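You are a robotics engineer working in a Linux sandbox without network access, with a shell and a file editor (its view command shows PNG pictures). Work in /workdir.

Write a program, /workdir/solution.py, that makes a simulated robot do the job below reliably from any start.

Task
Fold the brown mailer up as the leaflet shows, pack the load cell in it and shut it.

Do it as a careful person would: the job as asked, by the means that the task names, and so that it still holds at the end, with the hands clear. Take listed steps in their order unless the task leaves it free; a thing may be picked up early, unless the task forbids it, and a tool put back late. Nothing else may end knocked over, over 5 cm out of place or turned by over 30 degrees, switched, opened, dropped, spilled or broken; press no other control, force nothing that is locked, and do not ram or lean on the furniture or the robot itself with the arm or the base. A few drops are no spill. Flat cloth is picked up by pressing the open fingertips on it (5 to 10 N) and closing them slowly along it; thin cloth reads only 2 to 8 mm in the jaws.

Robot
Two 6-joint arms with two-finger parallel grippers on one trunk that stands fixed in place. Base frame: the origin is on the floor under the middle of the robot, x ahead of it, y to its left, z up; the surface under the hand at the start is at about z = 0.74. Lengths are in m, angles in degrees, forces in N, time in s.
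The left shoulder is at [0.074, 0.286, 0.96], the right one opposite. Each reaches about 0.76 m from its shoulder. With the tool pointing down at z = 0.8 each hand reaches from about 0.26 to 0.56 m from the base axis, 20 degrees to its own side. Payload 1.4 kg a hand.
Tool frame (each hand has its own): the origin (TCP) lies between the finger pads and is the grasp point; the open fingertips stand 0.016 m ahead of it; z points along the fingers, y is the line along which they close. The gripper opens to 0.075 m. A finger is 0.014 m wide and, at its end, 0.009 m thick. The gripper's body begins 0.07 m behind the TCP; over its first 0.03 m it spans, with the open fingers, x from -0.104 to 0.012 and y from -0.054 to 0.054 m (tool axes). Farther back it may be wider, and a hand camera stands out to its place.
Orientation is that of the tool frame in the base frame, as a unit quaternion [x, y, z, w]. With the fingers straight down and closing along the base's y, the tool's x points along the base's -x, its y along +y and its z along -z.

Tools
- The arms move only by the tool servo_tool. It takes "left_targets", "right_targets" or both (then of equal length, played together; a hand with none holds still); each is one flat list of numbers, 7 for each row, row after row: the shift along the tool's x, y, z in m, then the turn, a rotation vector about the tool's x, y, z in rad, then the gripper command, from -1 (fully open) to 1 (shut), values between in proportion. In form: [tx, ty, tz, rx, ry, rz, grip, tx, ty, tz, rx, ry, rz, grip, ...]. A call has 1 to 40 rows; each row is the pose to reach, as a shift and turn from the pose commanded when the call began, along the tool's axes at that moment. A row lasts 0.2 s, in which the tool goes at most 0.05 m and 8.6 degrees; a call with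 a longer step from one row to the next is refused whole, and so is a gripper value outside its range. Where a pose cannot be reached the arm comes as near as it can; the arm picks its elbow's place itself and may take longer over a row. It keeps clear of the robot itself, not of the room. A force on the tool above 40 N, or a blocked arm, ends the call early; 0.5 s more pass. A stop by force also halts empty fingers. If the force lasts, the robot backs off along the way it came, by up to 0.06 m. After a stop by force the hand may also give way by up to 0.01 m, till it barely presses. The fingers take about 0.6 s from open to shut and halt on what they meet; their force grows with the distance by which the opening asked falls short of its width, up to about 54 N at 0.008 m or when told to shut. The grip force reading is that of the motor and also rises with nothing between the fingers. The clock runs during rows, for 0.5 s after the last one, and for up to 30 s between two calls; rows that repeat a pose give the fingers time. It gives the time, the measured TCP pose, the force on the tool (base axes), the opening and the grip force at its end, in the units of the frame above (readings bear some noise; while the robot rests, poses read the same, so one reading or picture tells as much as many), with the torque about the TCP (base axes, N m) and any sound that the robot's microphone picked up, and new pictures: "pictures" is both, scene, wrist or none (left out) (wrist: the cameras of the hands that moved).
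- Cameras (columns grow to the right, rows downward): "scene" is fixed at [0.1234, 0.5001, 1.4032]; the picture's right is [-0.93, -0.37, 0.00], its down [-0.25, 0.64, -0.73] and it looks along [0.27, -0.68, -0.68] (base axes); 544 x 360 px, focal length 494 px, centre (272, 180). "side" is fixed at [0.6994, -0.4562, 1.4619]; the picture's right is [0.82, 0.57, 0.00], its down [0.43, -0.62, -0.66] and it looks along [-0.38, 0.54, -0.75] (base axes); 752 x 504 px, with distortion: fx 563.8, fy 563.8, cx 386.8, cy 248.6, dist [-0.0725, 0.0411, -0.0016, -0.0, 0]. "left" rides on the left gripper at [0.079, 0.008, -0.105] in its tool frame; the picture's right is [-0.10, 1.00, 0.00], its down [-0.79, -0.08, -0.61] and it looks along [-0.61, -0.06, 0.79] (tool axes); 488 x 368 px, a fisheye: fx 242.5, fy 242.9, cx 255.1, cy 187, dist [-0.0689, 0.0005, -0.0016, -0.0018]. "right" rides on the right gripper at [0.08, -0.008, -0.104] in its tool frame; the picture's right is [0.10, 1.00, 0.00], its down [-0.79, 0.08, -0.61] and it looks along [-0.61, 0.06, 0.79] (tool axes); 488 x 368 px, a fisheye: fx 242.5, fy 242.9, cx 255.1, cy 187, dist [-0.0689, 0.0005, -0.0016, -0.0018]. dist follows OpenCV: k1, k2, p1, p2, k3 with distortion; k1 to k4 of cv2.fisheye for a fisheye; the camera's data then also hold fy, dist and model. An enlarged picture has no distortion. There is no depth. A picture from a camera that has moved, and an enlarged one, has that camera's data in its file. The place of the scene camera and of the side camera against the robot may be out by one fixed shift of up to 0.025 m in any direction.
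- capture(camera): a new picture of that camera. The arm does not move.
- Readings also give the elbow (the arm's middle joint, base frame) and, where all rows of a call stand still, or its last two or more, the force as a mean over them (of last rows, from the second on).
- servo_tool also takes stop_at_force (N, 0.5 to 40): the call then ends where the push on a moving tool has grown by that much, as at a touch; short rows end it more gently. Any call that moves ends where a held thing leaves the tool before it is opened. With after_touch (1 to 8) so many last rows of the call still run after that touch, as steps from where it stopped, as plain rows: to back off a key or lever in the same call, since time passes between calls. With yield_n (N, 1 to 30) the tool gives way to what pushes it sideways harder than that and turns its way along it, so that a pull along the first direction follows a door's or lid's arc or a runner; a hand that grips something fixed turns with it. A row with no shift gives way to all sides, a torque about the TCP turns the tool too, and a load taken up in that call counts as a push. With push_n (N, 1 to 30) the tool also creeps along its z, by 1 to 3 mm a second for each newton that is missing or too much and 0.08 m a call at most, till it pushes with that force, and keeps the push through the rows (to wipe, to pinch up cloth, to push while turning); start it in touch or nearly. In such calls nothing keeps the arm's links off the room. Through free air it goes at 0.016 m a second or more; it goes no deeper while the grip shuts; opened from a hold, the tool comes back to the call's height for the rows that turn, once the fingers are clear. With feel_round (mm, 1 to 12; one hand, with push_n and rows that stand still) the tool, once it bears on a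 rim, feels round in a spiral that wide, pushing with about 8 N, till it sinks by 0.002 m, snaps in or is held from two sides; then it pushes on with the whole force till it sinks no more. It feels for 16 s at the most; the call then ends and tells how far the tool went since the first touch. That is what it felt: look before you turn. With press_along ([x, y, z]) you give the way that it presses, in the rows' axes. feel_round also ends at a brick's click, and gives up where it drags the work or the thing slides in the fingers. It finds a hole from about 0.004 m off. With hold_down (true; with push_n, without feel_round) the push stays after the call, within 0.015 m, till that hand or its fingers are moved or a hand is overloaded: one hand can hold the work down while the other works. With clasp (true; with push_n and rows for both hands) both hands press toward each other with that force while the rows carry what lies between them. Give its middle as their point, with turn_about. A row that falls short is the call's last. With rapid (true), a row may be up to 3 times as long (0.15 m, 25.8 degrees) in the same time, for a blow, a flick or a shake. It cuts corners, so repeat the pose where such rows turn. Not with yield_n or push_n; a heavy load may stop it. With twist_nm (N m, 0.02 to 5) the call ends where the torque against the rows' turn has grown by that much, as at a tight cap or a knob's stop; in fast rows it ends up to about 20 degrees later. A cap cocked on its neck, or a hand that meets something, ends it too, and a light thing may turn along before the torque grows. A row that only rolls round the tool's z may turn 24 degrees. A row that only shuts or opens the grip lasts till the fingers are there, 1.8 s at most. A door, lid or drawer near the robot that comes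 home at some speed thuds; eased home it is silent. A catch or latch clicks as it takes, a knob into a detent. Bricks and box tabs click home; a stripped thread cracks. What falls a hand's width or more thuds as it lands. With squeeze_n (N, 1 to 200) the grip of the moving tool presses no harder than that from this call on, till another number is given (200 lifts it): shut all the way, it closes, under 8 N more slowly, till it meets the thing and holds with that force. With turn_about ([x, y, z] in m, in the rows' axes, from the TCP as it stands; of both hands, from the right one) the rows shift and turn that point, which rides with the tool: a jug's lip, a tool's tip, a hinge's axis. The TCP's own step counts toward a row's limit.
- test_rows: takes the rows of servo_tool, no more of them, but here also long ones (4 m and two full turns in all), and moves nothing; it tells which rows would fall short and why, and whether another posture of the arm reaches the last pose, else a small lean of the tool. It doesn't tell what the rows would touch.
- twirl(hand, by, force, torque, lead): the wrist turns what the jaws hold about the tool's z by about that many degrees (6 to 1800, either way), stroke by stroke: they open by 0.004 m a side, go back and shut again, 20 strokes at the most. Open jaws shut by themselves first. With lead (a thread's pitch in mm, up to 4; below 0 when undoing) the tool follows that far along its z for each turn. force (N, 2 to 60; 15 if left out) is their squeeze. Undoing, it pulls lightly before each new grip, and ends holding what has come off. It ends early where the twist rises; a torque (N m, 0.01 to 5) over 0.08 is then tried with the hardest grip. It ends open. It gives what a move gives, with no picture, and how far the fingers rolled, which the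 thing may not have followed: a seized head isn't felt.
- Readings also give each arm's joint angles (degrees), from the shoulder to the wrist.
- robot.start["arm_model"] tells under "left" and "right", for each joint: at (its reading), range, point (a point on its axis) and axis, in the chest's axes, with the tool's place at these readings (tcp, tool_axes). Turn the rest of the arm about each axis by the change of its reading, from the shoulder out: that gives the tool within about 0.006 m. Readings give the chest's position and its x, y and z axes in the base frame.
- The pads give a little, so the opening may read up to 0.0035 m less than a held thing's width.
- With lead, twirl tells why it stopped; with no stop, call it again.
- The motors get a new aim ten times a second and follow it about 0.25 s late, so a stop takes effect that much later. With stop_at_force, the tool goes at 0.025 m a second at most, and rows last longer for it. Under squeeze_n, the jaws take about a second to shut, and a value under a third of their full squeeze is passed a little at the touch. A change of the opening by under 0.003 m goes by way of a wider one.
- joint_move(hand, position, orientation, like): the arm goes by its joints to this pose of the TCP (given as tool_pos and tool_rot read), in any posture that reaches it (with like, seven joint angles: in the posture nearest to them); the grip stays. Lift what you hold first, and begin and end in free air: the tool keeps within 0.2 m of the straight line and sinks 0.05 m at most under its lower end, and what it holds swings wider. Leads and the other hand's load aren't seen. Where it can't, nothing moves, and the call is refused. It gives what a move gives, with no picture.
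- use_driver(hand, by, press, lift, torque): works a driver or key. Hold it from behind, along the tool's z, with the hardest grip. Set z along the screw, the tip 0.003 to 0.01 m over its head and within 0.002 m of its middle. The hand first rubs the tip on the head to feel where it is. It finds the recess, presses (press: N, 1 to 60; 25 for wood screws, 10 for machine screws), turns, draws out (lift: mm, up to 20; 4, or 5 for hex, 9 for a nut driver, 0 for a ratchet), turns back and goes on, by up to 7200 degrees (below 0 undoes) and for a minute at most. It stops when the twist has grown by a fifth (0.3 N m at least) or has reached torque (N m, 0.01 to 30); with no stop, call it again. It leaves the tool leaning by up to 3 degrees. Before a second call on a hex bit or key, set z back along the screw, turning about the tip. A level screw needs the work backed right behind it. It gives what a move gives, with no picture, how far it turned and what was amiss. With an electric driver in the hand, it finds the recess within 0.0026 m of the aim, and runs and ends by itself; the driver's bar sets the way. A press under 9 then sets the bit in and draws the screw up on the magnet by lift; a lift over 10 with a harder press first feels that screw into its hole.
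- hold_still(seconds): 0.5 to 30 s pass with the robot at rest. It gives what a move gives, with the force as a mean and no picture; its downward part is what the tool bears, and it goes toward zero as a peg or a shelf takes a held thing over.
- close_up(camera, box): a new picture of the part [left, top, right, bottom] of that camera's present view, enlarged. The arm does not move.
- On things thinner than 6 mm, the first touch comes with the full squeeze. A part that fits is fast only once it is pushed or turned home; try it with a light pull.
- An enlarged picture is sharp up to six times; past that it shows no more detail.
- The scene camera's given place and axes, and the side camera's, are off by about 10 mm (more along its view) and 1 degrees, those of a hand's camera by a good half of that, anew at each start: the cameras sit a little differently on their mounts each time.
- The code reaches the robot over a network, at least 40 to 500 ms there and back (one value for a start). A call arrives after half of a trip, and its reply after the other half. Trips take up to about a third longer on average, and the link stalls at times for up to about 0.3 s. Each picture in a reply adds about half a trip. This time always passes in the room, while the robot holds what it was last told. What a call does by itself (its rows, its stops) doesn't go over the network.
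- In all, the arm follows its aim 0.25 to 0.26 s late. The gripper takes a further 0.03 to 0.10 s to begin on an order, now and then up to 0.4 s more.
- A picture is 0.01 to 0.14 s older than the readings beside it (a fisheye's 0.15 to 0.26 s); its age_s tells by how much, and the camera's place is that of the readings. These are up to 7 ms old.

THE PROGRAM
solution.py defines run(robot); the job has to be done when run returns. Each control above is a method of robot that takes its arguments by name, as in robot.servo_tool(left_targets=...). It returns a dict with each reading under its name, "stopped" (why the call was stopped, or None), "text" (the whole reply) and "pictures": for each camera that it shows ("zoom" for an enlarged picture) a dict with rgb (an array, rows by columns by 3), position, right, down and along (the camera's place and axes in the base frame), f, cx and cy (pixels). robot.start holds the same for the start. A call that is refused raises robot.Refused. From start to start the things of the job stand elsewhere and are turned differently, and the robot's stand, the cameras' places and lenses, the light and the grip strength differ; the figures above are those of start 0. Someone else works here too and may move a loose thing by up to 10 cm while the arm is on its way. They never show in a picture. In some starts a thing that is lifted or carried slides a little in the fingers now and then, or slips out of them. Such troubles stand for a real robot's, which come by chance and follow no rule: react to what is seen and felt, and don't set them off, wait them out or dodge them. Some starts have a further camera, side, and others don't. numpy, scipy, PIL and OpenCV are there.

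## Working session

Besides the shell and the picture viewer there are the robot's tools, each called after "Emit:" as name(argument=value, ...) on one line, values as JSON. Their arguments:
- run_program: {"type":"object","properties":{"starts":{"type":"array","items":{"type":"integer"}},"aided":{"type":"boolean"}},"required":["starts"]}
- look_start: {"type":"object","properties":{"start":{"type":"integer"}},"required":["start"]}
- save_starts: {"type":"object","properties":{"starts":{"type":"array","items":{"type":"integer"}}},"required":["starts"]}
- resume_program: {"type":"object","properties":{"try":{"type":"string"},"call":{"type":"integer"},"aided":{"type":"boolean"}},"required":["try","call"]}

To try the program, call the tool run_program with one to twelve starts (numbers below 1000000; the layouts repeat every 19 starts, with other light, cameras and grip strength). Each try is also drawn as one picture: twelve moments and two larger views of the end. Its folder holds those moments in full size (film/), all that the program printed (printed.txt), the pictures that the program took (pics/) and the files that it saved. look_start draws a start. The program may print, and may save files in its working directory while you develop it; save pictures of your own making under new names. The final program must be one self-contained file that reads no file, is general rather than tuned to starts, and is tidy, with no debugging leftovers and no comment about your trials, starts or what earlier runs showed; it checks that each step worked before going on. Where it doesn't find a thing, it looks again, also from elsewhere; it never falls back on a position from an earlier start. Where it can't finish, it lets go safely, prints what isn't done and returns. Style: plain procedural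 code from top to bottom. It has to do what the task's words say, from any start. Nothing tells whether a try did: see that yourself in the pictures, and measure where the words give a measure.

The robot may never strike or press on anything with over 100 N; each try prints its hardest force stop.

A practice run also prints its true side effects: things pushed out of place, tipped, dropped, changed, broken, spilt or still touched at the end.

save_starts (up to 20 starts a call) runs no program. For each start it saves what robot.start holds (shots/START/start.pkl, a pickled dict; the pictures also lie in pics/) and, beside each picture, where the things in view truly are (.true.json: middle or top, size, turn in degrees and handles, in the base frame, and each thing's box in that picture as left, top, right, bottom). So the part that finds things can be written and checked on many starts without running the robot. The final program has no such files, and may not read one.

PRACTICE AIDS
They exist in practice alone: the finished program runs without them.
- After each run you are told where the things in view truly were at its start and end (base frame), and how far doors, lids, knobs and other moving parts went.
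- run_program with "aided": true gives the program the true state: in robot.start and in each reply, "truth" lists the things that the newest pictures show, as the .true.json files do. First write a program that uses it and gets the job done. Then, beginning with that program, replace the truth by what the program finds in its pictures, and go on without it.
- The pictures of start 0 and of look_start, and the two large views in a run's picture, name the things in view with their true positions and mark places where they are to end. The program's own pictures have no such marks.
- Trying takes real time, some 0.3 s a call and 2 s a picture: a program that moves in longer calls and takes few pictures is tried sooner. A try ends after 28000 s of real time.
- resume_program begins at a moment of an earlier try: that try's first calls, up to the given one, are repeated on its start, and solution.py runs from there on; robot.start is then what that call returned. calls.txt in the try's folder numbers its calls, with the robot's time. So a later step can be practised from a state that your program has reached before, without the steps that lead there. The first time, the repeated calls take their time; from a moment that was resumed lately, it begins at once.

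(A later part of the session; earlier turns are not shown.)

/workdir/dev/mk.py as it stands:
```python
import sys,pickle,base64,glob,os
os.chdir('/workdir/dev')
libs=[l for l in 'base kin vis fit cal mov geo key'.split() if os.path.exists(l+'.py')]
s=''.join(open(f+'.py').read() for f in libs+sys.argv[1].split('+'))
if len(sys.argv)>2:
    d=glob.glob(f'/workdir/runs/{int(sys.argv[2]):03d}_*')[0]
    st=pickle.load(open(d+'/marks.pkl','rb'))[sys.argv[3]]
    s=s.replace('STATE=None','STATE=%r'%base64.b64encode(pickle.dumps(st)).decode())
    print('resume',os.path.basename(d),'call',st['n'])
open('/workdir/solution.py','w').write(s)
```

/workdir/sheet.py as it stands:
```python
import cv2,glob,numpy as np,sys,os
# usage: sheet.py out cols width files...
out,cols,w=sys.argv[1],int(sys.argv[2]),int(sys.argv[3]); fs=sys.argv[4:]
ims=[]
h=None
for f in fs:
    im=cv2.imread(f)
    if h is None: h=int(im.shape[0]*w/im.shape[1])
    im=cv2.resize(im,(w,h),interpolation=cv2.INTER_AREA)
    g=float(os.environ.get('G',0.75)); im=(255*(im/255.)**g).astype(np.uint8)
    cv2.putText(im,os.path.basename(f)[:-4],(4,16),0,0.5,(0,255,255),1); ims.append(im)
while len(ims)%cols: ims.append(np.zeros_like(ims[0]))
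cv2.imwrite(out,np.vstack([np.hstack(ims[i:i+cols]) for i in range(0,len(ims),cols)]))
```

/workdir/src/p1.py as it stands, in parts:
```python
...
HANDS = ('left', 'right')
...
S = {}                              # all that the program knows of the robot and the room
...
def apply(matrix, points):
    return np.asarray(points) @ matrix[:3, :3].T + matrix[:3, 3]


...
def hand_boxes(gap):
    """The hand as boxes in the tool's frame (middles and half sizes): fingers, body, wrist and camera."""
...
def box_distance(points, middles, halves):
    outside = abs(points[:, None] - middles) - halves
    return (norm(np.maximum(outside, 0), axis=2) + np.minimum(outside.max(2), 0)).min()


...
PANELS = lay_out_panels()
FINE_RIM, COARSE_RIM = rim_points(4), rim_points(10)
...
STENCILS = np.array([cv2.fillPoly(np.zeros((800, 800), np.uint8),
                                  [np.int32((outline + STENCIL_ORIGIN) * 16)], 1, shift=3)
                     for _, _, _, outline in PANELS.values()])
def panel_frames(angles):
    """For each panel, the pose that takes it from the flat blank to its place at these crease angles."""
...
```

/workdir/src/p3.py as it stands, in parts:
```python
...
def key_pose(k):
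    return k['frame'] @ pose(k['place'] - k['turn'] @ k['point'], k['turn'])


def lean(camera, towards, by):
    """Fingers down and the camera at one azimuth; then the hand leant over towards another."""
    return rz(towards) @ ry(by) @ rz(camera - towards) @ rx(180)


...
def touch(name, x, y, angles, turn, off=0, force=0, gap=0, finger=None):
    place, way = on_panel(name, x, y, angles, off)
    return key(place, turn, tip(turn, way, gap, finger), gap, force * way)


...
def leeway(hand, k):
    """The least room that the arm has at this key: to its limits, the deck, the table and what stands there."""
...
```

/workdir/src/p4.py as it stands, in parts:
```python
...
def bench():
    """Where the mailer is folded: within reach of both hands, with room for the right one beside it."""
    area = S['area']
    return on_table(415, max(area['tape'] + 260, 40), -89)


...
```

```bash
cd /workdir && cat src/p2.py src/harness.py mk.py lg.py
```

```text
# ---------------------------------------------------------------- pictures

MAT_HUE = np.array([-0.17, 0, -0.13])       # log of the mat's colour over its green, after white balance
GRID_STEP = 4
GRID = np.mgrid[100:900:GRID_STEP, -500:600:GRID_STEP].transpose(1, 2, 0).astype(float)


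def stated_camera(picture):
    left, _, right = np.linalg.svd(np.stack([picture['right'], picture['down'], picture['along']], 1))
    return pose(np.array(picture['position']) * 1000, left @ right)


def project(lens, points):
    """The fisheye's pixels for points given in its own frame."""
    off = np.hypot(points[..., 0], points[..., 1]) + 1e-9
    angle = np.minimum(np.arctan2(off, points[..., 2]), 1.4)
    scale = angle * np.polyval([*lens['dist'][::-1], 1], angle ** 2) / off
    return points[..., :2] * scale[..., None] * [lens['f'], lens['fy']] + [lens['cx'] - 0.5, lens['cy'] - 0.5]


def sample(image, pixels):
    flat = pixels.reshape(-1, pixels.shape[-2], 2).astype(np.float32)
    return cv2.remap(image, flat[..., 0], flat[..., 1], cv2.INTER_LINEAR).reshape(
        *pixels.shape[:-1], *image.shape[2:])


def white_balance(picture):
    """Gains that give the mat, the greenest large thing in view, its standard hue."""
    pixels = cv2.GaussianBlur(picture['rgb'].astype(np.float32), (0, 0), 2).reshape(-1, 3)
    pixels = pixels[pixels[:, 1] > 0.6 * np.percentile(pixels[:, 1], 75)]
    hue = np.log((pixels + 1) / (pixels[:, 1:2] + 1))
    mat = hue[:, 0] < np.percentile(hue[:, 0], 12)
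    for _ in range(3):
        mat = norm(hue - np.median(hue[mat], 0), axis=1) < 0.07
    return np.exp(MAT_HUE - np.median(hue[mat], 0)).astype(np.float32)


def hidden_by_hands(hand, picture):
    """The pixels of this hand's picture that its own fingers and the other hand cover."""
    camera = inv(tool_pose(hand) @ S['mounts'][hand])
    mask = np.zeros(picture['rgb'].shape[:2], np.uint8)
    for owner, count in ((hand, 13), (OTHER[hand], None)):
        for corners in apply(camera, hand_corners(tool_pose(owner), opening(owner)))[:count]:
            if corners[:, 2].min() > 5:
                points = (corners[:, None] + corners).reshape(-1, 3)
                cv2.fillConvexPoly(mask, cv2.convexHull(np.int32(project(picture, points))), 1)
    return mask > 0


def make_view(hand, picture):
    """A picture with its camera's pose and with maps of what its pixels show."""
    rgb = cv2.GaussianBlur(picture['rgb'] * S['gains'][hand], (0, 0), 0.7)
    red, green, blue = cv2.GaussianBlur(rgb, (0, 0), 0.8).transpose(2, 0, 1) + 2
    u, w = np.log(red / green), np.log(blue / green)
    mat = (u < -0.07) & (w > -0.4) & (w < 0.05) & (green > 35)
    level = np.median(green[mat]) if mat.sum() > 2000 else 120
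    card = (u - 0.35 * w > 0.17) & (u < 0.42) & (w > -0.65) & (green > 0.25 * level)
    dark = (green < 0.5 * level) & ~card & (u > -0.13) | (green < 0.25 * level)
    dark |= hidden_by_hands(hand, picture) & ~card & (u > -0.13)
    mat &= ~dark
    shade = np.log(cv2.GaussianBlur(rgb.mean(2), (0, 0), 1.2) + 5)
    evidence = np.select([card, mat, dark], [1, -1, 0], -0.5).astype(np.float32)
    return {
        'hand': hand, 'joints': inverse(hand, reading(hand))[0], 'grey': rgb.mean(2),
        'lens': {name: picture[name] for name in ('f', 'fy', 'cx', 'cy', 'dist')},
        'card': np.float32(card), 'mat': np.float32(mat), 'open': np.float32(~dark),
        'tape': np.float32((w < -0.55) & (u > -0.1) & (u < 0.3) & (green > 0.7 * level)),
        'metal': np.float32((abs(u - 0.02) < 0.09) & (w > -0.14) & (green > 0.7 * level)),
        'backdrop': rgb[..., 1] - 0.82 * rgb[..., 0], 'level': level,
        'evidence': evidence, 'small': cv2.resize(evidence, None, fx=0.5, fy=0.5, interpolation=cv2.INTER_AREA),
        'slope': np.dstack(np.gradient(shade)[::-1]).astype(np.float32)}


def camera_pose(view):
    hand = view['hand']
    return forward(hand, view['joints'] + S['offsets'][hand]) @ S['mounts'][hand]


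def from_above(views, layer, height=0, grid=GRID):
    """A layer of these views, as a map on a level plane; and how many of the views see each place."""
    points = np.dstack([grid, np.full(grid.shape[:2], TABLE + height)])
    total, seen = np.zeros((2, *grid.shape[:2]), np.float32)
    for view in views:
        pixels = project(view['lens'], apply(inv(camera_pose(view)), points))
        total += sample(view[layer] * view['open'], pixels)
        seen += sample(view['open'], pixels)
    return total / np.maximum(seen, 1), seen


def find_blank(views):
    """The rough pose of the flat blank, wherever it lies, and the share of it that shows as card."""
    evidence, _ = from_above(views, 'evidence')
    outlines = [outline for _, _, _, outline in PANELS.values()]
    best = (-np.inf, None)
    for yaw in range(0, 360, 6):
        shape = np.zeros((121, 121), np.float32)
        for outline in outlines:
            corners = (outline @ rz(yaw)[:2, :2].T)[:, ::-1] / GRID_STEP + 60
            cv2.fillPoly(shape, [np.int32(corners * 8)], 1, shift=3)
        fringe = cv2.dilate(shape, np.ones((7, 7))) - shape
        score = cv2.filter2D(evidence, -1, (shape - 0.3 * fringe) / shape.sum(), borderType=cv2.BORDER_CONSTANT)
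        spot = np.unravel_index(score.argmax(), score.shape)
        if score[spot] > best[0]:
            best = (score[spot], on_table(*GRID[spot], yaw))
    return best[1], best[0]


def find_work_area(views):
    """The bounds of the free mat: near and left edges, the leaflet's foot, and the tape on the right."""
    mat, _ = from_above(views, 'mat')
    tape, _ = from_above(views, 'tape')
    xs, ys = GRID[:, 0, 0], GRID[0, :, 1]
    beside_mat = cv2.blur(mat, (13, 1)) > 0.4
    stripe = cv2.blur((tape * beside_mat).sum(0, keepdims=True), (5, 1))[0]
    if stripe.max() < 6:
        return None
    tape_y = ys[stripe.argmax()]
    free = (mat > 0.5) & (ys > tape_y)
    free = cv2.morphologyEx(np.uint8(free), cv2.MORPH_OPEN, np.ones((3, 3))) > 0
    columns, rows = free[:, free.sum(0) > 10].T, free[free.sum(1) > 10]
    return {'tape': tape_y,
            'near': np.percentile([xs[column][0] for column in columns], 25),
            'far': np.percentile([xs[column][-1] for column in columns], 65),
            'left': np.percentile([ys[row][-1] for row in rows], 75)}


def find_disc(views, grid, height):
    """The place on the grid that looks most like the cell's bright round top, and how much it does."""
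    step = grid[1, 0, 0] - grid[0, 0, 0]
    metal, _ = from_above(views, 'metal', height, grid)
    half = int(40 / step)
    radius = np.hypot(*np.mgrid[-half:half + 1, -half:half + 1]) * step
    disc, ring = radius < CELL_RADIUS, (radius >= CELL_RADIUS) & (radius < 38)
    kernel = np.float32(disc / disc.sum() - ring / ring.sum())
    score = cv2.filter2D(metal, -1, kernel, borderType=cv2.BORDER_REPLICATE)
    spot = np.unravel_index(score.argmax(), score.shape)
    return grid[spot], score[spot]


# ---------------------------------------------------------------- fitting the model to a picture

def overlap(view, frames):
    """How much card, less how much mat, the picture shows within the model's silhouette."""
    places, _, owners = COARSE_RIM
    pixels = project(view['lens'], place_points(frames, places, owners))
    shape = np.zeros(view['small'].shape, np.uint8)
    for outline in np.split(np.int32(pixels * 4), np.flatnonzero(np.diff(owners)) + 1):
        cv2.fillPoly(shape, [outline], 1, shift=3)
    return 4 * float((view['small'] * shape).sum())


def edge_support(view, frames):
    """The length of the model's visible edges that the picture bears out, less the rest."""
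    places, steps, owners = COARSE_RIM
    points = place_points(frames, places, owners)
    visible = first_hit(frames, points, [0]) > 1 - 4 / norm(points, axis=1)
    pixels = project(view['lens'], points)
    along = project(view['lens'], place_points(frames, places + steps, owners)) - pixels
    across = unit(along[:, ::-1] * [1, -1])
    beside = pixels[:, None] + np.array([-1.5, 0, 1.5])[:, None] * across[:, None]
    contrast = abs((sample(view['slope'], beside) * across[:, None]).sum(2)).max(1)
    weight = visible * sample(view['open'], beside).min(1) * norm(along, axis=1)
    return float(weight @ (np.minimum(contrast / 0.04, 1) - 0.4))


def rough_fit(view, frame, angles, spreads, slack):
    """Search over the mailer's place on the table, and over the angles named in spreads."""
    camera, names = inv(camera_pose(view)), list(spreads)
    start = np.r_[planar(frame), [angles.get(name, 0) for name in names]]
    spread = np.r_[slack, slack, slack / 3, list(spreads.values())]

    def score(v, edges):
        frames = placed_panels(camera @ on_table(*v[:3]), {**angles, **dict(zip(names, v[3:]))})
        total = overlap(view, frames) - 40 * (((v - start) / spread) ** 2).sum()
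        return total + 6 * edge_support(view, frames) if edges else total

    def best_of(v, changes, edges):
        return max((v + change for change in changes), key=lambda trial: score(trial, edges))

    axes = np.eye(len(start))
    bends = dict(zip(names, axes[3:]))
    shears = [(bends[PANELS[name][0]] - bends[name], spreads[name]) for name in names if PANELS[name][0] in names]
    shifts = product(*[np.linspace(-1, 1, 7) * 2.5 * slack] * 2, np.linspace(-1, 1, 5) * 0.7 * slack)
    v = best_of(start, [np.array(shift) @ axes[:3] for shift in shifts], False)
    for step, edges in ((10, False), (5, False), (2.5, False), (2, True), (1, True)):
        for _ in range(2):
            for axis in axes[:3] * [[1], [1], [0.5]]:
                v = best_of(v, np.outer([0, -step, step], axis), edges)
        for axis, width in list(zip(axes[3:], spread[3:])) + shears:
            nearby = np.array([0, -2, -1, 1, 2]) * step
            trials = (start - v) @ unit(axis) / norm(axis) + np.arange(-2.5 * width, 2.5 * width + 1, 5)
            v = best_of(v, np.outer(np.r_[nearby, trials] if step in (10, 2) else nearby, axis), edges)
    return on_table(*v[:3]), {**angles, **dict(zip(names, v[3:]))}


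def silhouette(view, frames):
    """The rim points that stand against the backdrop, with their panels, pixels and outward normals."""
    places, steps, owners = FINE_RIM
    turns = frames[owners, :3, :3]
    points, along = place_points(frames, places, owners), np.einsum('nij,nj->ni', turns, unit(steps))
    outward = unit(np.cross(along, points))
    outward *= np.sign((outward * np.cross(along, turns[:, :, 2])).sum(1, keepdims=True))
    places = places + np.outer(np.sign((outward * turns[:, :, 2]).sum(1)), [0, 0, CARD / 2])
    points = place_points(frames, places, owners)
    free = np.all([np.isinf(first_hit(frames, points + outward * d, [-CARD / 2, CARD / 2])) for d in (2, 5)], 0)
    pixels = project(view['lens'], points)
    normals = unit((project(view['lens'], points + along) - pixels)[:, ::-1] * [1, -1])
    normals *= np.sign((normals * (project(view['lens'], points + outward) - pixels)).sum(1, keepdims=True))
    free &= sample(view['open'], pixels[:, None] + np.array([[-4], [4]]) * normals[:, None]).min(1) > 0.9
    return places[free], owners[free], pixels[free], normals[free]


def find_edges(view, pixels, normals, reach):
    """How far along each normal the card ends in the picture, and whether it is found to."""
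    steps = np.arange(-reach - 3, reach + 3.1, 0.5)
    line = pixels[:, None] + steps[:, None] * normals[:, None]
    backdrop, evidence = sample(view['backdrop'], line), sample(view['evidence'], line)
    rise, steps = backdrop[:, 8:-4] - backdrop[:, 4:-8], steps[6:-6]
    fits = (evidence[:, :-12] > 0.3) & (evidence[:, 12:] < -0.3)
    score = np.where(fits, rise, 0) * np.exp(-0.5 * (steps / reach) ** 2)
    i, j = np.arange(len(pixels)), np.clip(score.argmax(1), 1, len(steps) - 2)
    a, b, c = rise[i, j - 1], rise[i, j], rise[i, j + 1]
    offsets = steps[j] + 0.25 * np.clip((c - a) / np.maximum(2 * b - a - c, 1e-6), -2, 2)
    return offsets, score[i, j] > 0.025 * view['level']


def fine_fit(view, frame, angles, names, level=True):
    """Pull the model's silhouette onto the card's edges; also gives the share of it that agrees."""
    camera = inv(camera_pose(view))
    spread = np.r_[[10, 10, 0.3, 0.1, 0.1, 3] if level else [20, 20, 20, 8, 8, 8], [1.5] * len(names)]

    def model(v):
        return frame @ twist(v), {**angles, **{name: angles[name] + d for name, d in zip(names, v[6:])}}

    def panels(v):
        there, bent = model(v)
        return placed_panels(camera @ there, bent)

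    v = np.zeros(len(spread))
    for reach in (8, 5, 3, 3) if level else (20, 14, 9, 6, 4, 3, 3):
        places, owners, pixels, normals = silhouette(view, panels(v))
        if len(places) < 40:
            return frame, angles, 0
        offsets, found = find_edges(view, pixels, normals, reach)
        moved = [project(view['lens'], place_points(panels(v + d), places, owners)) for d in np.eye(len(v)) / 100]
        slopes = ((np.array(moved) - pixels) * normals).sum(2).T * 100
        change = np.zeros(len(v))
        for _ in range(5):
            weighted = slopes.T * found / (1 + ((offsets - slopes @ change) / (0.2 * reach)) ** 2)
            change = np.linalg.solve(weighted @ slopes + np.diag(spread ** -2), weighted @ offsets - v / spread ** 2)
        v = v + change
    return *model(v), np.mean(found & (abs(offsets - slopes @ change) < 1.5))




# ================================================================ development harness
import pickle, base64, copy, traceback, time, os
np.set_printoptions(suppress=True, linewidth=200, precision=1)
STATE = None
UNTIL = None
TRACE = []
CAM = 'scene'
TXT = open('out.txt', 'a')
LOG, MARKS, LOOKS, TRUTH, N = [], {}, [], {}, [-1]
def say(*a): TXT.write(' '.join(map(str, a)) + '\n'); TXT.flush()
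def print_(*a): say('>>', N[0], *a)
def tang():
    out = {}
    for n, t in TRUTH.items():
        if 'now' in t and n.startswith('brown'):
            w = n.split()[2:]; s = {'left': 'L', 'right': 'R'}.get(w[0], ''); k = ' '.join(w[1:] if s else w)
            out[{'front wall': 'front', 'back wall': 'back', 'lid': 'lid', 'tuck flap': 'flap', 'outer wall': 'outer', 'wall top': 'top', 'inner wall': 'inner', 'front ear': 'frontear', 'back ear': 'backear', 'lid wing': 'wing'}[k] + s] = t['now']
    return out
def tpose():
    t = TRUTH.get('brown mailer')
    return None if t is None else np.array([t['centre'][0] * 1000, t['centre'][1] * 1000, t['yaw']])
def small(r):
    r = {k: v for k, v in r.items() if k not in ('arm_model', 'text')}
    r['pictures'] = {c: {**p, 'rgb': cv2.imencode('.png', p['rgb'])[1].tobytes()} for c, p in (r.get('pictures') or {}).items()}
    return r
def state(): return copy.deepcopy({k: (v if k != 'reply' else {a: b for a, b in v.items() if a not in ('pictures', 'arm_model')}) for k, v in S.items() if k != 'robot'})
class Spy:
    def __init__(s, robot): s.r = robot; s.Refused = robot.Refused; s.start = robot.start
    def __getattr__(s, name):
        def call(**k):
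            stack = [f.name for f in traceback.extract_stack()[:-1] if f.name not in ('play', 'move', 'run', 'attempt', 'travel', 'move_both', '<module>', '<lambda>', 'look_', 'wrapped') and f.filename == __file__ ][-3:]
            try: r = getattr(s.r, name)(**k)
            except s.Refused as e: say('   refused', name, stack, e); raise
            N[0] += 1
            for t in r.get('truth') or []: TRUTH[t['name']] = t
            LOG.append((N[0], stack, small(r), dict(S['aim']), {k: S.get(k) for k in ('mailer', 'offsets')}))
            for a, b in r.items():
                if not a.startswith(('left_', 'right_', 'chest', 'text', 'clock', 'truth', 'pictures', 'stopped in', 'stops so')) and b and 'joints allow' not in a or 'leant' in a:
                    say('  !', N[0], stack[-1:], a[:60], str(b)[:110])
            return r
        return call
def draw(view, rgb, frame, angles):
    im = (255 * (rgb[..., ::-1] / 255.) ** .75).astype(np.uint8).copy()
    F = placed_panels(inv(camera_pose(view)) @ frame, angles); P = place_points(F, FINE_RIM[0], FINE_RIM[2])
    for u in project(view['lens'], P[first_hit(F, P, [0]) > .97]) * 16: cv2.circle(im, tuple(np.int32(u).tolist()), 10, (0, 0, 255), -1, cv2.LINE_AA, 4)
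    return im
_look, _fine, _cell, _cal = look, fine_fit, look_for_cell, solve_calibration
SHARE = []
def fine_fit(*a, **k):
    out = _fine(*a, **k); SHARE.append(out[2]); return out
def look(hand, slack=10):
    before = state(); SHARE.clear(); n0 = N[0]
    try: view = _look(hand, slack)
    finally: LOOKS.append((n0 + 1, hand, slack, before, copy.deepcopy(TRUTH)))
    T, t = tang(), tpose(); A = S['angles']
    d = '' if t is None else planar(S['mailer']) - t
    if t is not None: d[2] = wrap(d[2])
    names = [n for n in A if n in before['unsure'] or abs(A[n] - T.get(n, A[n])) > 8 or n in ('front', 'back') and A[n]]
    say(f'  {N[0]} look {hand[0]}', np.round(planar(S['mailer'])).astype(int), d, ' '.join(f"{n}={A[n]:.0f}/{T.get(n, -99):.0f}" for n in names), 'q', *['%.2f' % s for s in SHARE])
    cv2.imwrite(f'look{N[0]:03d}.jpg', draw(view, S['reply']['pictures'][hand]['rgb'], S['mailer'], A))
    return view
def look_for_cell(*a, **k):
    _cell(*a, **k); t = TRUTH.get('load cell')
    say(f'  {N[0]} cell', S['cell'], '' if t is None else S['cell'] - np.array(t['centre'][:2]) * 1000)
def solve_calibration(s):
    out = _cal(s); say('  cal', len(s), 'worst %.1f' % out[3], *out[1].values(), 'q', min(SHARE)); return out
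_play = play
def play(paths, *a, **k):
    st = [f for f in traceback.extract_stack() if f.filename == __file__]
    out = _play(paths, *a, **k)
    names = [f.name for f in st]
    hit = [f for f in st if f.name in TRACE or f.lineno in TRACE]
    if hit and names.count('play') == 1 and 'travel' not in names and 'look' not in names:
        TRUTH.clear(); r = S['robot'].capture(camera=CAM); t = TRUTH.get('brown mailer', {})
        cv2.imwrite(f'tr{N[0]:03d}.jpg', r['pictures'][CAM]['rgb'][..., ::-1])
        say(f'    {N[0]} {hit[-1].name}:{hit[-1].lineno}', *[f'{h[0]}{np.round(fingertips(h)).astype(int)} g{opening(h):.1f}' for h in paths], '|', *[f'{n}={v:.0f}' for n, v in tang().items() if abs(v) > 2], '|', np.int32(np.array(t.get('centre', [0])) * 1000), t.get('yaw'), t.get('tilt'))
    return out
def run(robot):
    global print
    print = print_
    os.makedirs('.', exist_ok=True)
    spy = Spy(robot); first = 0
    if STATE:
        st, N[0], first, T = pickle.loads(base64.b64decode(STATE)); S.update(st); S['robot'] = spy; TRUTH.update(T)
    else:
        for t in robot.start.get('truth') or []: TRUTH[t['name']] = t
        begin(spy); LOG.append((-1, [], small(robot.start), dict(S['aim']))); N[0] = 0
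    try:
        for index, (name, step) in list(enumerate(STEPS))[first:]:
            MARKS[index] = (state(), N[0], index, copy.deepcopy(TRUTH))
            if index == UNTIL: break
            say('==', index, name, 'call', N[0], 't', S['reply']['clock'], {k: int(v) for k, v in S['area'].items()} if index == 2 else '')
            if not attempt(name, step): say('FAILED', index); break
        else: stand_back(); say('DONE t', S['reply']['clock'])
    except Exception:
        say('CRASH', '\n'.join(l for l in traceback.format_exc().split('\n')[-7:]))
    finally:
        pickle.dump(LOG, open('log.pkl', 'wb')); pickle.dump(MARKS, open('marks.pkl', 'wb')); pickle.dump(LOOKS, open('looks.pkl', 'wb'))
# mk.py [clean] [until=N] [from=RUN:STEP] [extra=file]
import sys,pickle,base64,glob
s=''.join(open(f'/workdir/src/p{i}.py').read() for i in (1,2,3,4));a=dict((x.split('=')+[1])[:2] for x in sys.argv[1:])
if 'clean' not in a:
    s+=open('/workdir/src/harness.py').read()
    if 'until' in a: s=s.replace('UNTIL = None','UNTIL = '+a['until'])
    if 'trace' in a: s=s.replace('TRACE = []','TRACE = %r'%a['trace'].split(','))
    if 'cam' in a: s=s.replace("CAM = 'scene'",'CAM = %r'%a['cam'])
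    if 'from' in a:
        r,k=a['from'].split(':');d=glob.glob('/workdir/runs/%03d_start%s'%(int(r.split('.')[0]),(r.split('.')+['*'])[1]))[0];m=pickle.load(open(d+'/marks.pkl','rb'))[int(k)]
        s=s.replace('STATE = None','STATE = %r'%base64.b64encode(pickle.dumps(m)).decode());print('resume',d.split('/')[-1],'call',m[1])
    if 'extra' in a: s+=open(a['extra']).read()
compile(s,'solution.py','exec');open('/workdir/solution.py','w').write(s)
# lg.py RUN a b : fingertips in the believed mailer frame, force from aim - reading
import sys,glob,pickle
for f in 'p1 p2 p3 p4'.split(): exec(open(f'/workdir/src/{f}.py').read())
np.set_printoptions(suppress=True,linewidth=200,precision=0)
d=glob.glob('/workdir/runs/%03d_start%s'%(int(sys.argv[1].split('.')[0]),(sys.argv[1].split('.')+['*'])[1]))[0];LOG=pickle.load(open(d+'/log.pkl','rb'));a,b=map(int,sys.argv[2:4])
last={}
for i,e in enumerate(LOG[:-1]):
    n,stack,r,aim=e[:4]
    if not a<=n<=b: continue
    if len(e)>4: S.update(e[4])
    else: S.update([l[3] for l in pickle.load(open(d+'/looks.pkl','rb')) if l[0]>n][0])
    S['reply']=r;out=[];aim=LOG[i+1][3]
    for h in HANDS:
        q=inverse(h,reading(h))[0];p=fingertips(h)
        tau=STIFFNESS*np.radians(inverse(h,aim[h])[0]-q);J=jacobian(h,q,END);W=np.diag(1/np.sqrt(STIFFNESS))
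        F=S['mailer'][:3,:3].T@np.linalg.lstsq(W@J.T,W@tau,rcond=None)[0]
        if h not in last or norm(p-last[h][0])>.8 or abs(opening(h)-last[h][1])>.5: out.append(f'{h[0]} {p} g{opening(h):.1f} F{F}')
        last[h]=(p,opening(h))
    print(n,stack[-1:][0][:14] if stack else '',*out)
```

```bash
cd /workdir && ls dev dev/* | head -80; cat runs/067_start10/out.txt | cut -c1-220
```

```text
dev/a1.py
dev/a10.py
dev/a11.py
dev/a12.py
dev/a13.py
dev/a14.py
dev/a15.py
dev/a16.py
dev/a17.py
dev/a18.py
dev/a2.py
dev/a3.py
dev/a4.py
dev/a5.py
dev/a6.py
dev/a7.py
dev/a8.py
dev/a9.py
dev/base.py
dev/cal.py
dev/cal10.pkl
dev/dry.py
dev/dry2.py
dev/e1.py
dev/e10.py
dev/e11.py
dev/e12.py
dev/e13.py
dev/e14.py
dev/e15.py
dev/e16.py
dev/e17.py
dev/e18.py
dev/e19.py
dev/e2.py
dev/e20.py
dev/e3.py
dev/e4.py
dev/e5.py
dev/e6.py
dev/e7.py
dev/e8.py
dev/e9.py
dev/errs.py
dev/fit.py
dev/geo.py
dev/key.py
dev/kin.py
dev/kin0.py
dev/lib.py
dev/mk.py
dev/mov.py
dev/over.py
dev/s1.py
dev/s2.py
dev/s3.py
dev/s4.py
dev/s5.py
dev/s6.py
dev/s7.py
dev/t1.py
dev/t2.py
dev/t3.py
dev/t4.py
dev/tr.py
dev/vis.py

dev:
a1.py
a10.py
a11.py
a12.py
a13.py
a14.py
a15.py
a16.py
a17.py
a18.py
a2.py
a3.py
== 0 find the blank call 0 t 0.0 
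== 1 calibrate the arms call 8 t 10.3 
  cal 13 worst 3.5 [ 1.8 -0.2 -0.2 -2.6  0.8 -1.8] [-1.   0.3 -0.1  1.2  3.1  0.7] q 0.9420289855072463
== 2 set the load cell aside call 24 t 69.3 {'tape': -152, 'near': 208, 'far': 664, 'left': 308}
  25 cell [ 548. -161.] [  1. -20.]
  34 cell [ 597. -155.] [  2. -22.]
== 3 raise the front wall call 35 t 98.9 
  37 look l [406  32 -74] [  5.9 -10.5  -1.3]  q 0.96
  45 look l [406  33 -74] [ 6.2 -9.7 -1.2] front=9/9 q 0.97
  53 look l [405  33 -74] [ 5.7 -9.6 -1.3] front=30/28 q 0.96
  61 look l [405  33 -74] [ 6.  -9.6 -1.4] front=47/46 q 0.97
  69 look l [408  34 -75] [ 5.6 -9.9 -1.5] front=55/54 q 0.98
== 4 raise the back wall call 69 t 165.2 
  71 look l [407  34 -75] [ 5.3 -9.6 -1.6] front=55/54 q 0.98
  80 look l [411  14   5] [  5.4 -11.9  -1.8] front=54/54 q 1.00
  82 look r [411  16   5] [ 5.5 -9.6 -1.5] front=55/54 q 0.99
  103 look r [409  19   6] [  5.4 -10.2  -1.2] front=47/47 back=73/74 lid=-0/-1 q 0.96
== 5 turn the mailer to face the robot call 103 t 263.1 
  105 look r [410  19   6] [ 5.5 -9.8 -1.1] front=46/47 back=74/74 q 0.94
  114 look r [441 105 -73] [ 8.9 -9.8 -1.8] front=53/54 back=72/68 q 0.95
  116 look l [439 104 -73] [  7.3 -11.3  -2.1] front=55/54 back=70/68 q 0.94
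  125 look l [421 110 -89] [ 8.8 -9.6 -2. ] front=55/54 back=69/68 q 0.95
== 6 fold the left ears in call 125 t 323.5 
  126 look r [421 111 -89] [ 8.9 -8.6 -2.1] front=54/54 back=69/68 q 0.99
  132 look l [419 116 -88] [ 9.1 -9.4 -1.8] front=89/89 back=69/67 q 0.94
  141 look l [419 114 -88] [  7.7 -10.   -2.1] front=92/89 back=68/64 frontearL=90/79 backearL=87/83 q 0.95
== 7 fold the right ears in call 141 t 367.8 
  142 look l [418 114 -88] [ 7.3 -9.8 -2.2] front=92/89 back=68/64 frontearL=90/79 q 0.94
  151 look r [421 114 -88] [ 8.6 -9.7 -1.4] front=88/89 back=66/64 frontearL=90/79 q 0.95
  160 look r [421 114 -88] [ 8.9 -9.5 -1.3] front=88/89 back=67/63 frontearL=90/79 frontearR=83/79 backearR=84/85 q 0.95
== 8 raise the right side wall call 160 t 415.5 
  161 look r [421 115 -88] [ 8.9 -8.8 -1.3] front=88/89 back=65/63 frontearL=90/79 q 0.96
  170 look r [421 116 -88] [ 8.9 -8.2 -1.3] front=88/89 back=64/63 outerR=45/90 frontearL=90/79 q 0.98
== 9 roll the left side wall over call 170 t 439.4 
  171 look r [421 116 -88] [ 9.  -8.4 -1.4] front=88/89 back=64/63 outerR=45/90 frontearL=90/79 q 0.97
  180 look l [422 115 -88] [  7.6 -10.2  -2.1] front=89/89 back=65/63 frontearL=90/79 q 0.92
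  194 look r [425 111 -88] [  6.5 -12.   -0.7] front=79/76 back=69/63 outerL=86/90 topL=86/71 innerL=98/109 q 0.79
  201 look r [425 114 -88] [ 8.4 -9.1 -1.3] front=77/75 back=90/89 lid=0/1 topL=86/70 innerL=98/110 q 0.83
  202 look r [425 112 -88] [  8.1 -11.4  -0.6] front=81/75 back=89/89 topL=86/70 innerL=98/110 q 0.75
>> 206 Trying to roll the left side wall over: the right hand missed the front wall.
  215 look r [425 114 -88] [  5.9 -11.6  -1.9] front=61/56 back=88/89 topL=86/70 innerL=98/108 q 0.73
  222 look l [427 121 -87] [ 8.7 -9.7 -1.2] front=88/88 back=76/74 outerL=86/50 topL=86/52 innerL=98/65 q 0.59 0.57 0.79
>> 229 Trying to roll the left side wall over: the left inner wall did not come down.
  238 look r [446 117 -87] [ 6.3 -8.8 -1.2] front=58/54 back=70/72 outerL=86/16 topL=88/54 innerL=98/65 frontearL=90/79 q 0.66
  244 look l [446 119 -87] [  7.7 -11.6  -1.8] front=90/89 back=70/70 outerL=86/16 topL=88/54 innerL=98/65 frontearL=90/79 q 0.67
>> 251 Trying to roll the left side wall over: the left inner wall did not come down.
FAILED 9
```

```bash
cd /workdir && cat dev/dry2.py; cat dryall.sh; cat last.sh; ls runs/067_start10 | head -80; ls start0/pics
```

```text
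import sys,time,traceback
for f in 'p1 p2 p3 p4'.split(): exec(compile(open(f'/workdir/src/{f}.py').read(),f,'exec'))
np.set_printoptions(suppress=True,linewidth=200,precision=0)
L={0:(294,-34,-102,368,-214,0,0),1:(427,62,29,379,-207,100,50),2:(384,-75,-61,345,-251,50,0),3:(433,135,-142,408,-113,50,100),4:(444,128,168,586,2,100,100),5:(508,215,-124,585,-58,150,200),6:(283,232,-118,393,-57,0,150),7:(331,88,-96,330,-127,0,150),8:(351,118,-61,596,8,100,100),9:(247,26,-53,415,-170,0,0),10:(400,43,-73,547,-141,50,100),11:(316,95,161,406,-132,0,50),12:(390,60,-1,379,-176,100,50),13:(402,144,158,577,-107,100,150),14:(245,207,-67,437,-1,0,200),15:(331,99,-65,564,11,50,150),16:(356,103,-56,463,-94,50,100),17:(491,187,132,590,-86,100,200),18:(419,126,-120,665,-32,150,150)}
def arm_balls(h,T):
    q=inverse(h,T)[0];R=rz(SIDE[h]*q[0]);p=shoulder(h)+R@[20,0,0];P=[]
    for a,link in zip(q[1:4],LINKS): R=R@ry(a);p=p+R@link;P.append(p)
    return np.array([*np.linspace(P[0],P[1],7),P[2]+R@[-65,0,0],P[2]+R@[-50,0,-45]])
def dense(T,gap):
    c=hand_corners(T,gap);return ((c[:,:,None]+c[:,None])/2)[:,np.triu_indices(8)[0],np.triu_indices(8)[1]].reshape(-1,3)
class Fake:
    class Refused(Exception): pass
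    def __init__(s,lay):
        s.T={h:pose([280,-SIDE[h]*200,970],lean(180,0,0)) for h in HANDS};s.g={h:75 for h in HANDS};s.lay=lay;s.worst={};s.n=0;s.rows=0
    def r(s):
        r={'stopped':None,'clock':0,'pictures':{h:None for h in HANDS}}
        for h in HANDS:
            r[h+'_tool_pos']=s.T[h][:3,3]/1000;r[h+'_tool_rot']=Rotation.from_matrix(s.T[h][:3,:3]).as_quat();r[h+'_opening']=s.g[h]/1000
            if s.g[h]<.1:
                st=s.stack();r[h+'_opening']=(52 if 'carry_cell' in st else 9 if 'tuck_side' in st else 5 if 'fold_wing' in st else 2)/1000
        if 'seat_tab' in s.stack(): r['heard']='click'
        return r
    def stack(s): return [f.name for f in traceback.extract_stack() if f.filename in('p3','p4') and f.name not in('play','move','move_both','attempt','<lambda>')]
    def rec(s,n,v,h):
        if v<s.worst.get(n,(1e9,))[0]: s.worst[n]=(v,h[0]+':'+'/'.join(s.stack()[-3:])+':'+str([f.lineno for f in traceback.extract_stack() if f.filename=='p4'][-1:]))
    def servo_tool(s,**k):
        rows={h:np.reshape(k[h+'_targets'],(-1,7)) for h in HANDS if h+'_targets' in k};A=dict(s.T);dx,dy=s.lay[5:];s.n+=1
        for i in range(len(list(rows.values())[0])):
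            s.rows+=1
            for h,R in rows.items():
                T=A[h]@pose(R[i,:3]*1000,spin(np.degrees(R[i,3:6])));D=inv(s.T[h])@T
                assert norm(D[:3,3])<49.9 and norm(spin_of(D[:3,:3]))<8.55,(D,s.stack())
                same=np.allclose(T,s.T[h]);s.T[h]=T;s.g[h]=37.5*(1-R[i,6])
                if same: continue
                P=dense(T,s.g[h]);B=arm_balls(h,T);o=OTHER[h];OB=arm_balls(o,s.T[o])
                s.rec('reach',inverse(h,T)[1],h)
                s.rec('deck',min(box_distance(P,*DECK),box_distance(B,*DECK)-42),h)
                neck=np.array([[385+dx,-477+dy,822],[415+dx,-337+dy,748]]),np.array([[30,30,83],[24,24,8]])
                s.rec('neck',min(box_distance(P,*neck),box_distance(B,*neck)-42),h)
                s.rec('leaflet',(620+dx+.3*(P[:,2]-740)-P[:,0]).min(),h)
                s.rec('hands',min(box_distance(apply(inv(s.T[o]),P),*hand_boxes(s.g[o])),box_distance(apply(inv(T),dense(s.T[o],s.g[o])),*hand_boxes(s.g[h])),box_distance(apply(inv(s.T[o]),B),*hand_boxes(75))-42,box_distance(apply(inv(T),OB),*hand_boxes(75))-42,norm(B[:,None]-OB,axis=2).min()-84),h)
                st=s.stack()
                if 'carry_cell' not in st and 'cell' in S: s.rec('cell',box_distance(P,np.array([[*S['cell'],758]]),np.array([[26,26,18]])) if 'shut_lid' not in st and 'square_front' not in st else 99,h)
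                if (st[-1]=='travel' or st[-1]=='carry_cell' and T[2,3]>790) and S['mailer'] is not None:
                    C=place_points(placed_panels(S['mailer'],S['angles']),COARSE_RIM[0],COARSE_RIM[2]);s.rec('card',box_distance(apply(inv(T),C),*hand_boxes(s.g[h])),h)
        return s.r()
    def hold_still(s,**k): return s.r()
    def joint_move(s,hand,position,orientation): s.T[hand]=pose(np.array(position)*1000,Rotation.from_quat(orientation).as_matrix());return s.r()
make_view=lambda h,p:{'hand':h}
def rough_fit(v,f,a,*_):
    a=dict(a)
    if 30<a['front']<40: a['front']=36
    return f,a
fine_fit=lambda v,f,a,*_,**k:(f,a,1)
find_disc=lambda *a:(S['cell'],1)
find_blank=lambda v:(S['mailer'],1)
camera_pose=lambda v:np.eye(4)
solve_calibration=lambda s:(S['mailer'],S['offsets'],S['mounts'],0)
find_work_area=lambda v:S['area']
NOTES=[]
def spy(name,f):
    g=globals()[name]
    def w(*a,**k):
        out=g(*a,**k);NOTES.append(f(a,out));return out
    globals()[name]=w
spy('slide_within_reach',lambda a,o:'slide');spy('wedge_edge',lambda a,o:f'wedge{a[0][0]}');spy('lever_wall',lambda a,o:'lev');spy('carry_cell',lambda a,o:'cell')
spy('grip_wall',lambda a,o:f'grip{a[0][0]}{a[1][2]}/{a[2]:.0f}' if abs(a[1][2])!=48 else '')
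_cmd=command;NUD={}
def command(hand,k):
    T=_cmd(hand,k);a=norm(spin_of(T[:3,:3].T@forward(hand,joints_for(hand,k)[0])[:3,:3])) if joints_for(hand,k)[1]<=2 else 0
    if a>3:
        f=[f for f in traceback.extract_stack() if f.filename=='p4'][-1];n=f'{hand[0]}:{f.name}:{f.lineno}';NUD[n]=max(NUD.get(n,0),round(a))
    return T
def dry(i,lay):
    NUD.clear()
    R=Fake(lay);x,y,yaw,cx,cy,dx,dy=lay;S.clear();NOTES.clear();t0=time.time()
    S.update(robot=R,reply=R.r(),mailer=on_table(x,y,yaw),angles=dict.fromkeys(PANELS,0),unsure={},holds={},aim=dict(R.T),gap=dict(R.g),offsets={h:np.zeros(6) for h in HANDS},cell=np.array([cx,cy]),area=dict(near=160+dx,far=620+dx,left=222+dy,tape=-250+dy))
    S['mounts']={h:pose([79,0,-105]) for h in HANDS}
    for name,step in STEPS:
        try: step()
        except Trouble as e: NOTES.append(f'\n   FAIL {name}: {e} '+'/'.join(f'{f.name}:{f.lineno}' for f in traceback.extract_tb(e.__traceback__)[1:]));break
    print(i,planar(S['mailer']),R.n,'calls',R.rows,'rows','%.0fs'%(time.time()-t0),*[n for n in NOTES if n])
    print('    ',*[f'{n}={v:.0f}({w})' for n,(v,w) in R.worst.items() if v<(2 if n=='reach' else 12)],*[f'{n}~{a}' for n,a in NUD.items()],flush=True)
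if __name__=='__main__':
    for i in [int(a) for a in sys.argv[1:]] or L: dry(i,L[i])
export OMP_NUM_THREADS=1 OPENBLAS_NUM_THREADS=1
(timeout 570 python3 dev/dry2.py 10 0 1 2 3 4 5 6 7 8 > /tmp/a.txt 2>&1 ) & timeout 570 python3 dev/dry2.py 9 11 12 13 14 15 16 17 18 >/tmp/b.txt 2>&1; wait; cat /tmp/a.txt /tmp/b.txt
#!/bin/bash
# last.sh [n last pics] [cols] [width]
d=$(ls -d runs/0* | tail -1); cat $d/out.txt | cut -c1-260
[ -n "$1" ] && python3 sheet.py pics/a.png ${2:-4} ${3:-366} $(ls $d/pics/*.png | tail -$1)
date +%T
calls.txt
film
film.png
log.pkl
look037.jpg
look045.jpg
look053.jpg
look061.jpg
look069.jpg
look071.jpg
look080.jpg
look082.jpg
look103.jpg
look105.jpg
look114.jpg
look116.jpg
look125.jpg
look126.jpg
look132.jpg
look141.jpg
look142.jpg
look151.jpg
look160.jpg
look161.jpg
look170.jpg
look171.jpg
look180.jpg
look194.jpg
look201.jpg
look202.jpg
look215.jpg
look222.jpg
look238.jpg
look244.jpg
looks.pkl
marks.pkl
out.txt
pics
printed.txt
solution.py
000_left.json
000_left.png
000_right.json
000_right.png
000_scene.json
000_scene.png
000_side.json
000_side.png
```

View /workdir/runs/067_start10/look201.jpg

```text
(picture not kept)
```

```bash
cd /workdir && python3 sheet.py pics/a.png 3 488 runs/067_start10/look{171,180,194,201,202,215}.jpg; cat runs/067_start12/out.txt | cut -c1-200 | tail -22; cat runs/067_start7/out.txt | cut -c1-200 | tail -28
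```

```text
  118 look r [420  80 -89] [-2.   6.   1.3] front=53/53 back=69/69 q 1.00
  124 look l [422  85 -88] [-0.4  5.6  0.4] front=90/88 back=70/68 q 0.94
  133 look l [421  82 -88] [-0.7  4.3  0.3] front=90/88 back=66/64 frontearL=83/81 backearL=87/85 q 0.95
== 7 fold the right ears in call 133 t 361.9 
  134 look l [421  82 -88] [-1.1  4.   0.3] front=88/88 back=66/64 q 0.96
  143 look r [421  85 -88] [-1.6  6.7  1.4] front=87/89 back=66/64 q 0.97
  152 look r [424  91 -86] [-1.5  6.7  0.9] front=84/90 back=75/75 frontearR=84/80 backearR=26/27 q 0.99
  157 look r [424  90 -86] [-1.6  6.6  0.6] front=85/90 back=72/65 lid=-10/-0 backearR=83/85 q 0.91
== 8 raise the right side wall call 157 t 425.4 
  158 look r [424  90 -86] [-1.6  6.7  0.6] front=89/90 back=69/65 q 0.96
  167 look r [424  88 -87] [-1.2  6.9  0.7] front=85/89 back=68/65 outerR=45/91 q 0.97
== 9 roll the left side wall over call 167 t 448.8 
  168 look r [424  87 -87] [-0.8  6.1  0.7] front=85/89 back=67/65 outerR=45/91 q 0.98
  177 look l [425  87 -88] [-1.3  4.6  0.4] front=90/89 back=67/66 q 0.96
>> 187 Trying to roll the left side wall over: the left inner wall did not come down.
  196 look r [437  90 -83] [-3.7  5.3  1.2] front=55/53 back=65/66 outerL=90/0 topL=89/0 innerL=97/0 q 0.77
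  202 look l [436  93 -83] [-1.7  4.3  0.4] front=90/89 back=66/66 outerL=90/0 topL=89/0 innerL=97/0 q 0.72
>> 209 Trying to roll the left side wall over: the left inner wall did not come down.
  218 look r [445  96 -78] [-5.4  4.5  1.3] front=59/53 back=63/66 outerL=87/0 topL=88/0 innerL=98/0 q 0.69
  224 look l [446 101 -78] [-3.1  4.2  0.3] front=89/88 back=66/66 outerL=87/0 topL=88/0 innerL=98/0 q 0.72
>> 231 Trying to roll the left side wall over: the left inner wall did not come down.
FAILED 9
  334 look r [436 177 -90] [4.1 8.6 1.4] front=86/85 back=66/64 outerL=88/90 topL=86/82 innerL=98/99 q 0.82
  341 look r [436 178 -91] [ 4.3 11.9  1.3] front=80/80 back=74/74 lid=11/12 q 0.79
  ! 346 ['pull_back_wall'] stopped stopped in row 7 (left hand): the held thing left the tool; the commanded pose is now the measured one
  351 look r [420 172 -94] [ 9.8  6.4 -0.5] front=76/80 back=84/74 lid=0/12 q 0.65
  352 look r [417 173 -93] [7.3 7.1 0.1] front=78/80 back=83/74 lid=1/12 q 0.68
  ! 363 ['seat_tab'] stopped stopped in row 7 (left hand): the held thing left the tool; the commanded pose is now the measured one
  371 look l [419 177 -92] [ 5.9 11.2  1.4] front=87/88 back=78/73 outerL=89/89 topL=-11/81 innerL=92/98 q 0.85
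>> 371 Trying to roll the left side wall over: the left inner wall did not lock.
  381 look r [420 174 -91] [7.3 7.7 1.6] front=84/88 back=77/73 topL=-11/81 q 0.57 0.56 0.65
  387 look l [419 179 -91] [ 5.3 10.2  1.4] front=87/89 back=76/73 topL=-11/81 q 0.86
  398 look r [419 180 -91] [ 4.6 10.9  1.2] front=89/89 back=75/73 outerL=88/90 topL=88/81 innerL=98/99 q 0.79
  405 look r [418 178 -92] [ 5.  11.9  0.9] front=79/80 back=76/74 lid=11/14 q 0.79
  ! 410 ['pull_back_wall'] stopped stopped in row 5 (left hand): the held thing left the tool; the commanded pose is now the measured one
  415 look r [415 172 -94] [7.9 6.7 0.2] front=78/80 back=82/74 lid=5/14 q 0.60 0.66
  416 look r [415 172 -94] [8.1 5.6 0.1] front=79/80 back=82/74 lid=4/14 q 0.59 0.62
  432 look l [415 177 -92] [ 5.7 11.   1.1] front=86/88 back=78/73 outerL=90/89 topL=24/81 innerL=58/98 q 0.84
>> 432 Trying to roll the left side wall over: the left inner wall did not lock.
  441 look r [413 172 -92] [4.2 5.5 1.1] front=89/88 back=81/73 lid=4/13 topL=24/81 innerL=58/98 q 0.71
  447 look l [415 177 -91] [ 5.4 10.1  0.9] front=86/88 back=76/73 topL=24/81 innerL=58/98 q 0.87
  458 look r [417 177 -92] [ 5.7 11.   1.1] front=88/89 back=76/73 outerL=89/90 topL=87/82 innerL=98/98 q 0.78
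  465 look r [414 176 -92] [ 4.2 11.   1.7] front=80/80 back=73/74 lid=17/15 q 0.80
  ! 470 ['pull_back_wall'] stopped stopped in row 6 (left hand): the held thing left the tool; the commanded pose is now the measured one
  475 look r [413 171 -93] [5.7 7.2 0.6] front=80/80 back=81/74 lid=6/14 q 0.70
  476 look r [413 175 -93] [ 5.9 10.8  1.1] front=79/80 back=79/74 q 0.75
  ! 487 ['seat_tab'] stopped stopped in row 7 (left hand): the held thing left the tool; the commanded pose is now the measured one
  495 look l [413 176 -91] [ 5.5 11.2  1. ] front=90/88 back=76/73 outerL=86/89 topL=26/82 innerL=55/97 q 0.86
>> 495 Trying to roll the left side wall over: the left inner wall did not lock.
FAILED 9
```

View /workdir/pics/a.png

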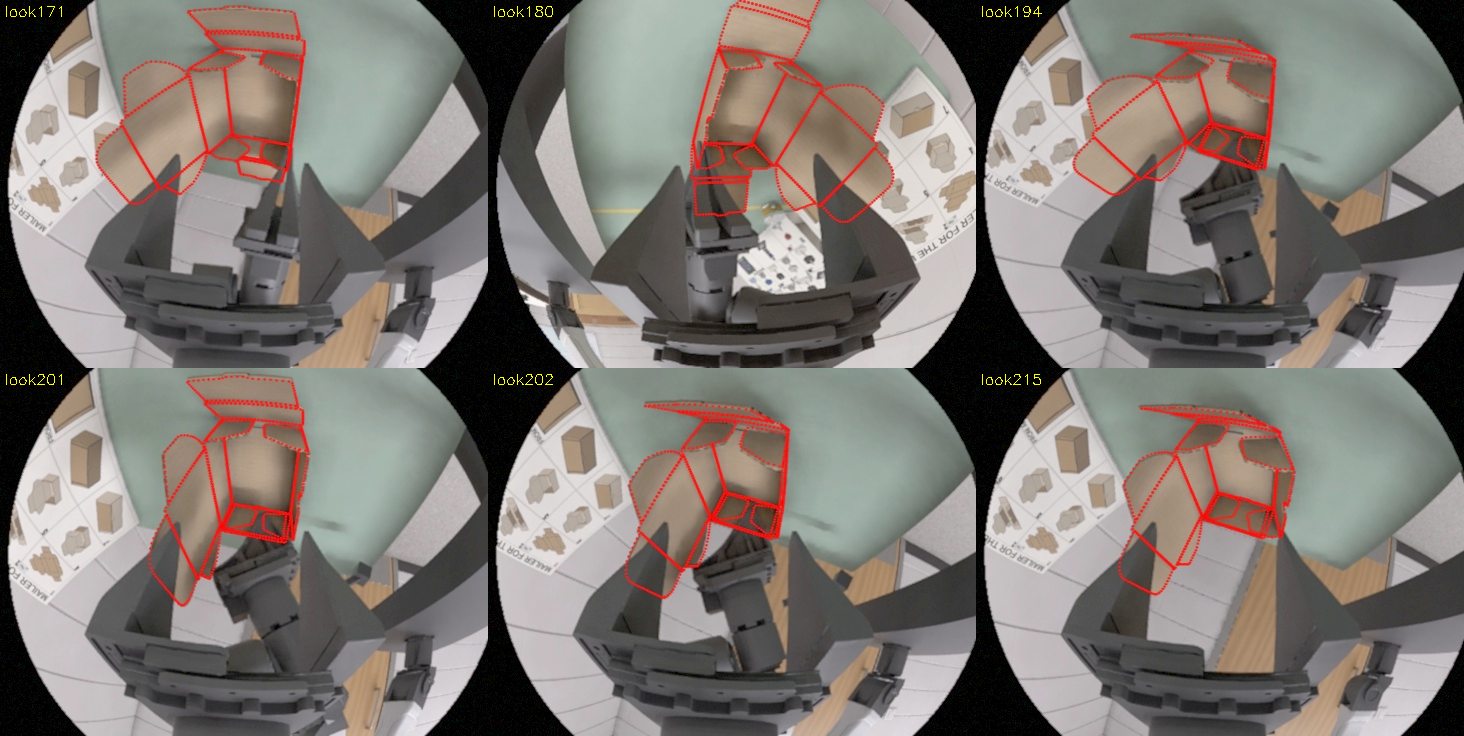

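```bash
cd /workdir && cat > dev/ld.py <<'E'
import sys,glob,pickle,copy
for f in 'p1 p2 p3 p4'.split(): exec(compile(open(f'/workdir/src/{f}.py').read(),f,'exec'))
np.set_printoptions(suppress=True,linewidth=200,precision=0)
def rundir(r): return glob.glob('/workdir/runs/%03d_start%s'%(int(r.split('.')[0]),(r.split('.')+['*'])[1]))[0]
def fake(dx=0,dy=0):
    S.clear();S.update(angles=dict.fromkeys(PANELS,0),unsure={},holds={},offsets={h:np.zeros(6) for h in HANDS},area=dict(near=160+dx,far=620+dx,left=222+dy,tape=-250+dy));S['mailer']=bench()
def card_points(angles,skip=()):
    P=[];F=panel_frames(angles)
    for i,(n,(_,_,_,o)) in enumerate(PANELS.items()):
        if n in skip: continue
        g=np.mgrid[-200:200:6,-100:230:6].reshape(2,-1).T
        ins=STENCILS[i][(g[:,1]+150)*2,(g[:,0]+200)*2]>0
        pts=np.r_[np.c_[g[ins],np.zeros(ins.sum())],FINE_RIM[0][FINE_RIM[2]==i]]
        P.append(apply(F[n],pts))
    return np.vstack(P)
def clear(k,P,first=2):
    T=inv(S['mailer'])@key_pose(k);m,h=hand_boxes(k['gap'])
    return box_distance(apply(inv(T),P),m[first:],h[first:])-1.4
E
cat > /tmp/s.py <<'E'
exec(open('/workdir/dev/ld.py').read())
fake()
base=dict(front=90,outerL=90,topL=82,innerL=98,outerR=45,frontearL=90,backearL=90,frontearR=85,backearR=85)
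Ps={a:card_points({**base,'back':a}) for a in (62,75,90)}
out=[]
for cam,tow,by in product(range(-180,180,20),range(110,181,10),(45,55,62,70)):
    turn=lean(cam,tow,by);cl=99;rm=[]
    for dy in (0,100,200):
        fake(0,dy);r=99
        for a in (62,75,90):
            k=touch('back',-54,82,{**base,'back':a},turn,force=0 if a<70 else 6)
            if dy==0: cl=min(cl,clear(k,Ps[a],4))
            r=min(r,leeway('left',k))
        rm.append(r)
        if cl<-3 or r<-20: break
    else: out.append((min(cl,8)*3+min(min(rm),20),cam,tow,by,round(cl),np.round(rm)))
for o in sorted(out,key=lambda o:-o[0])[:25]: print(o[1:])
E
python3 /tmp/s.py
```

```text
(-20, 170, 55, -2, array([-17., -17., -17.]))
```

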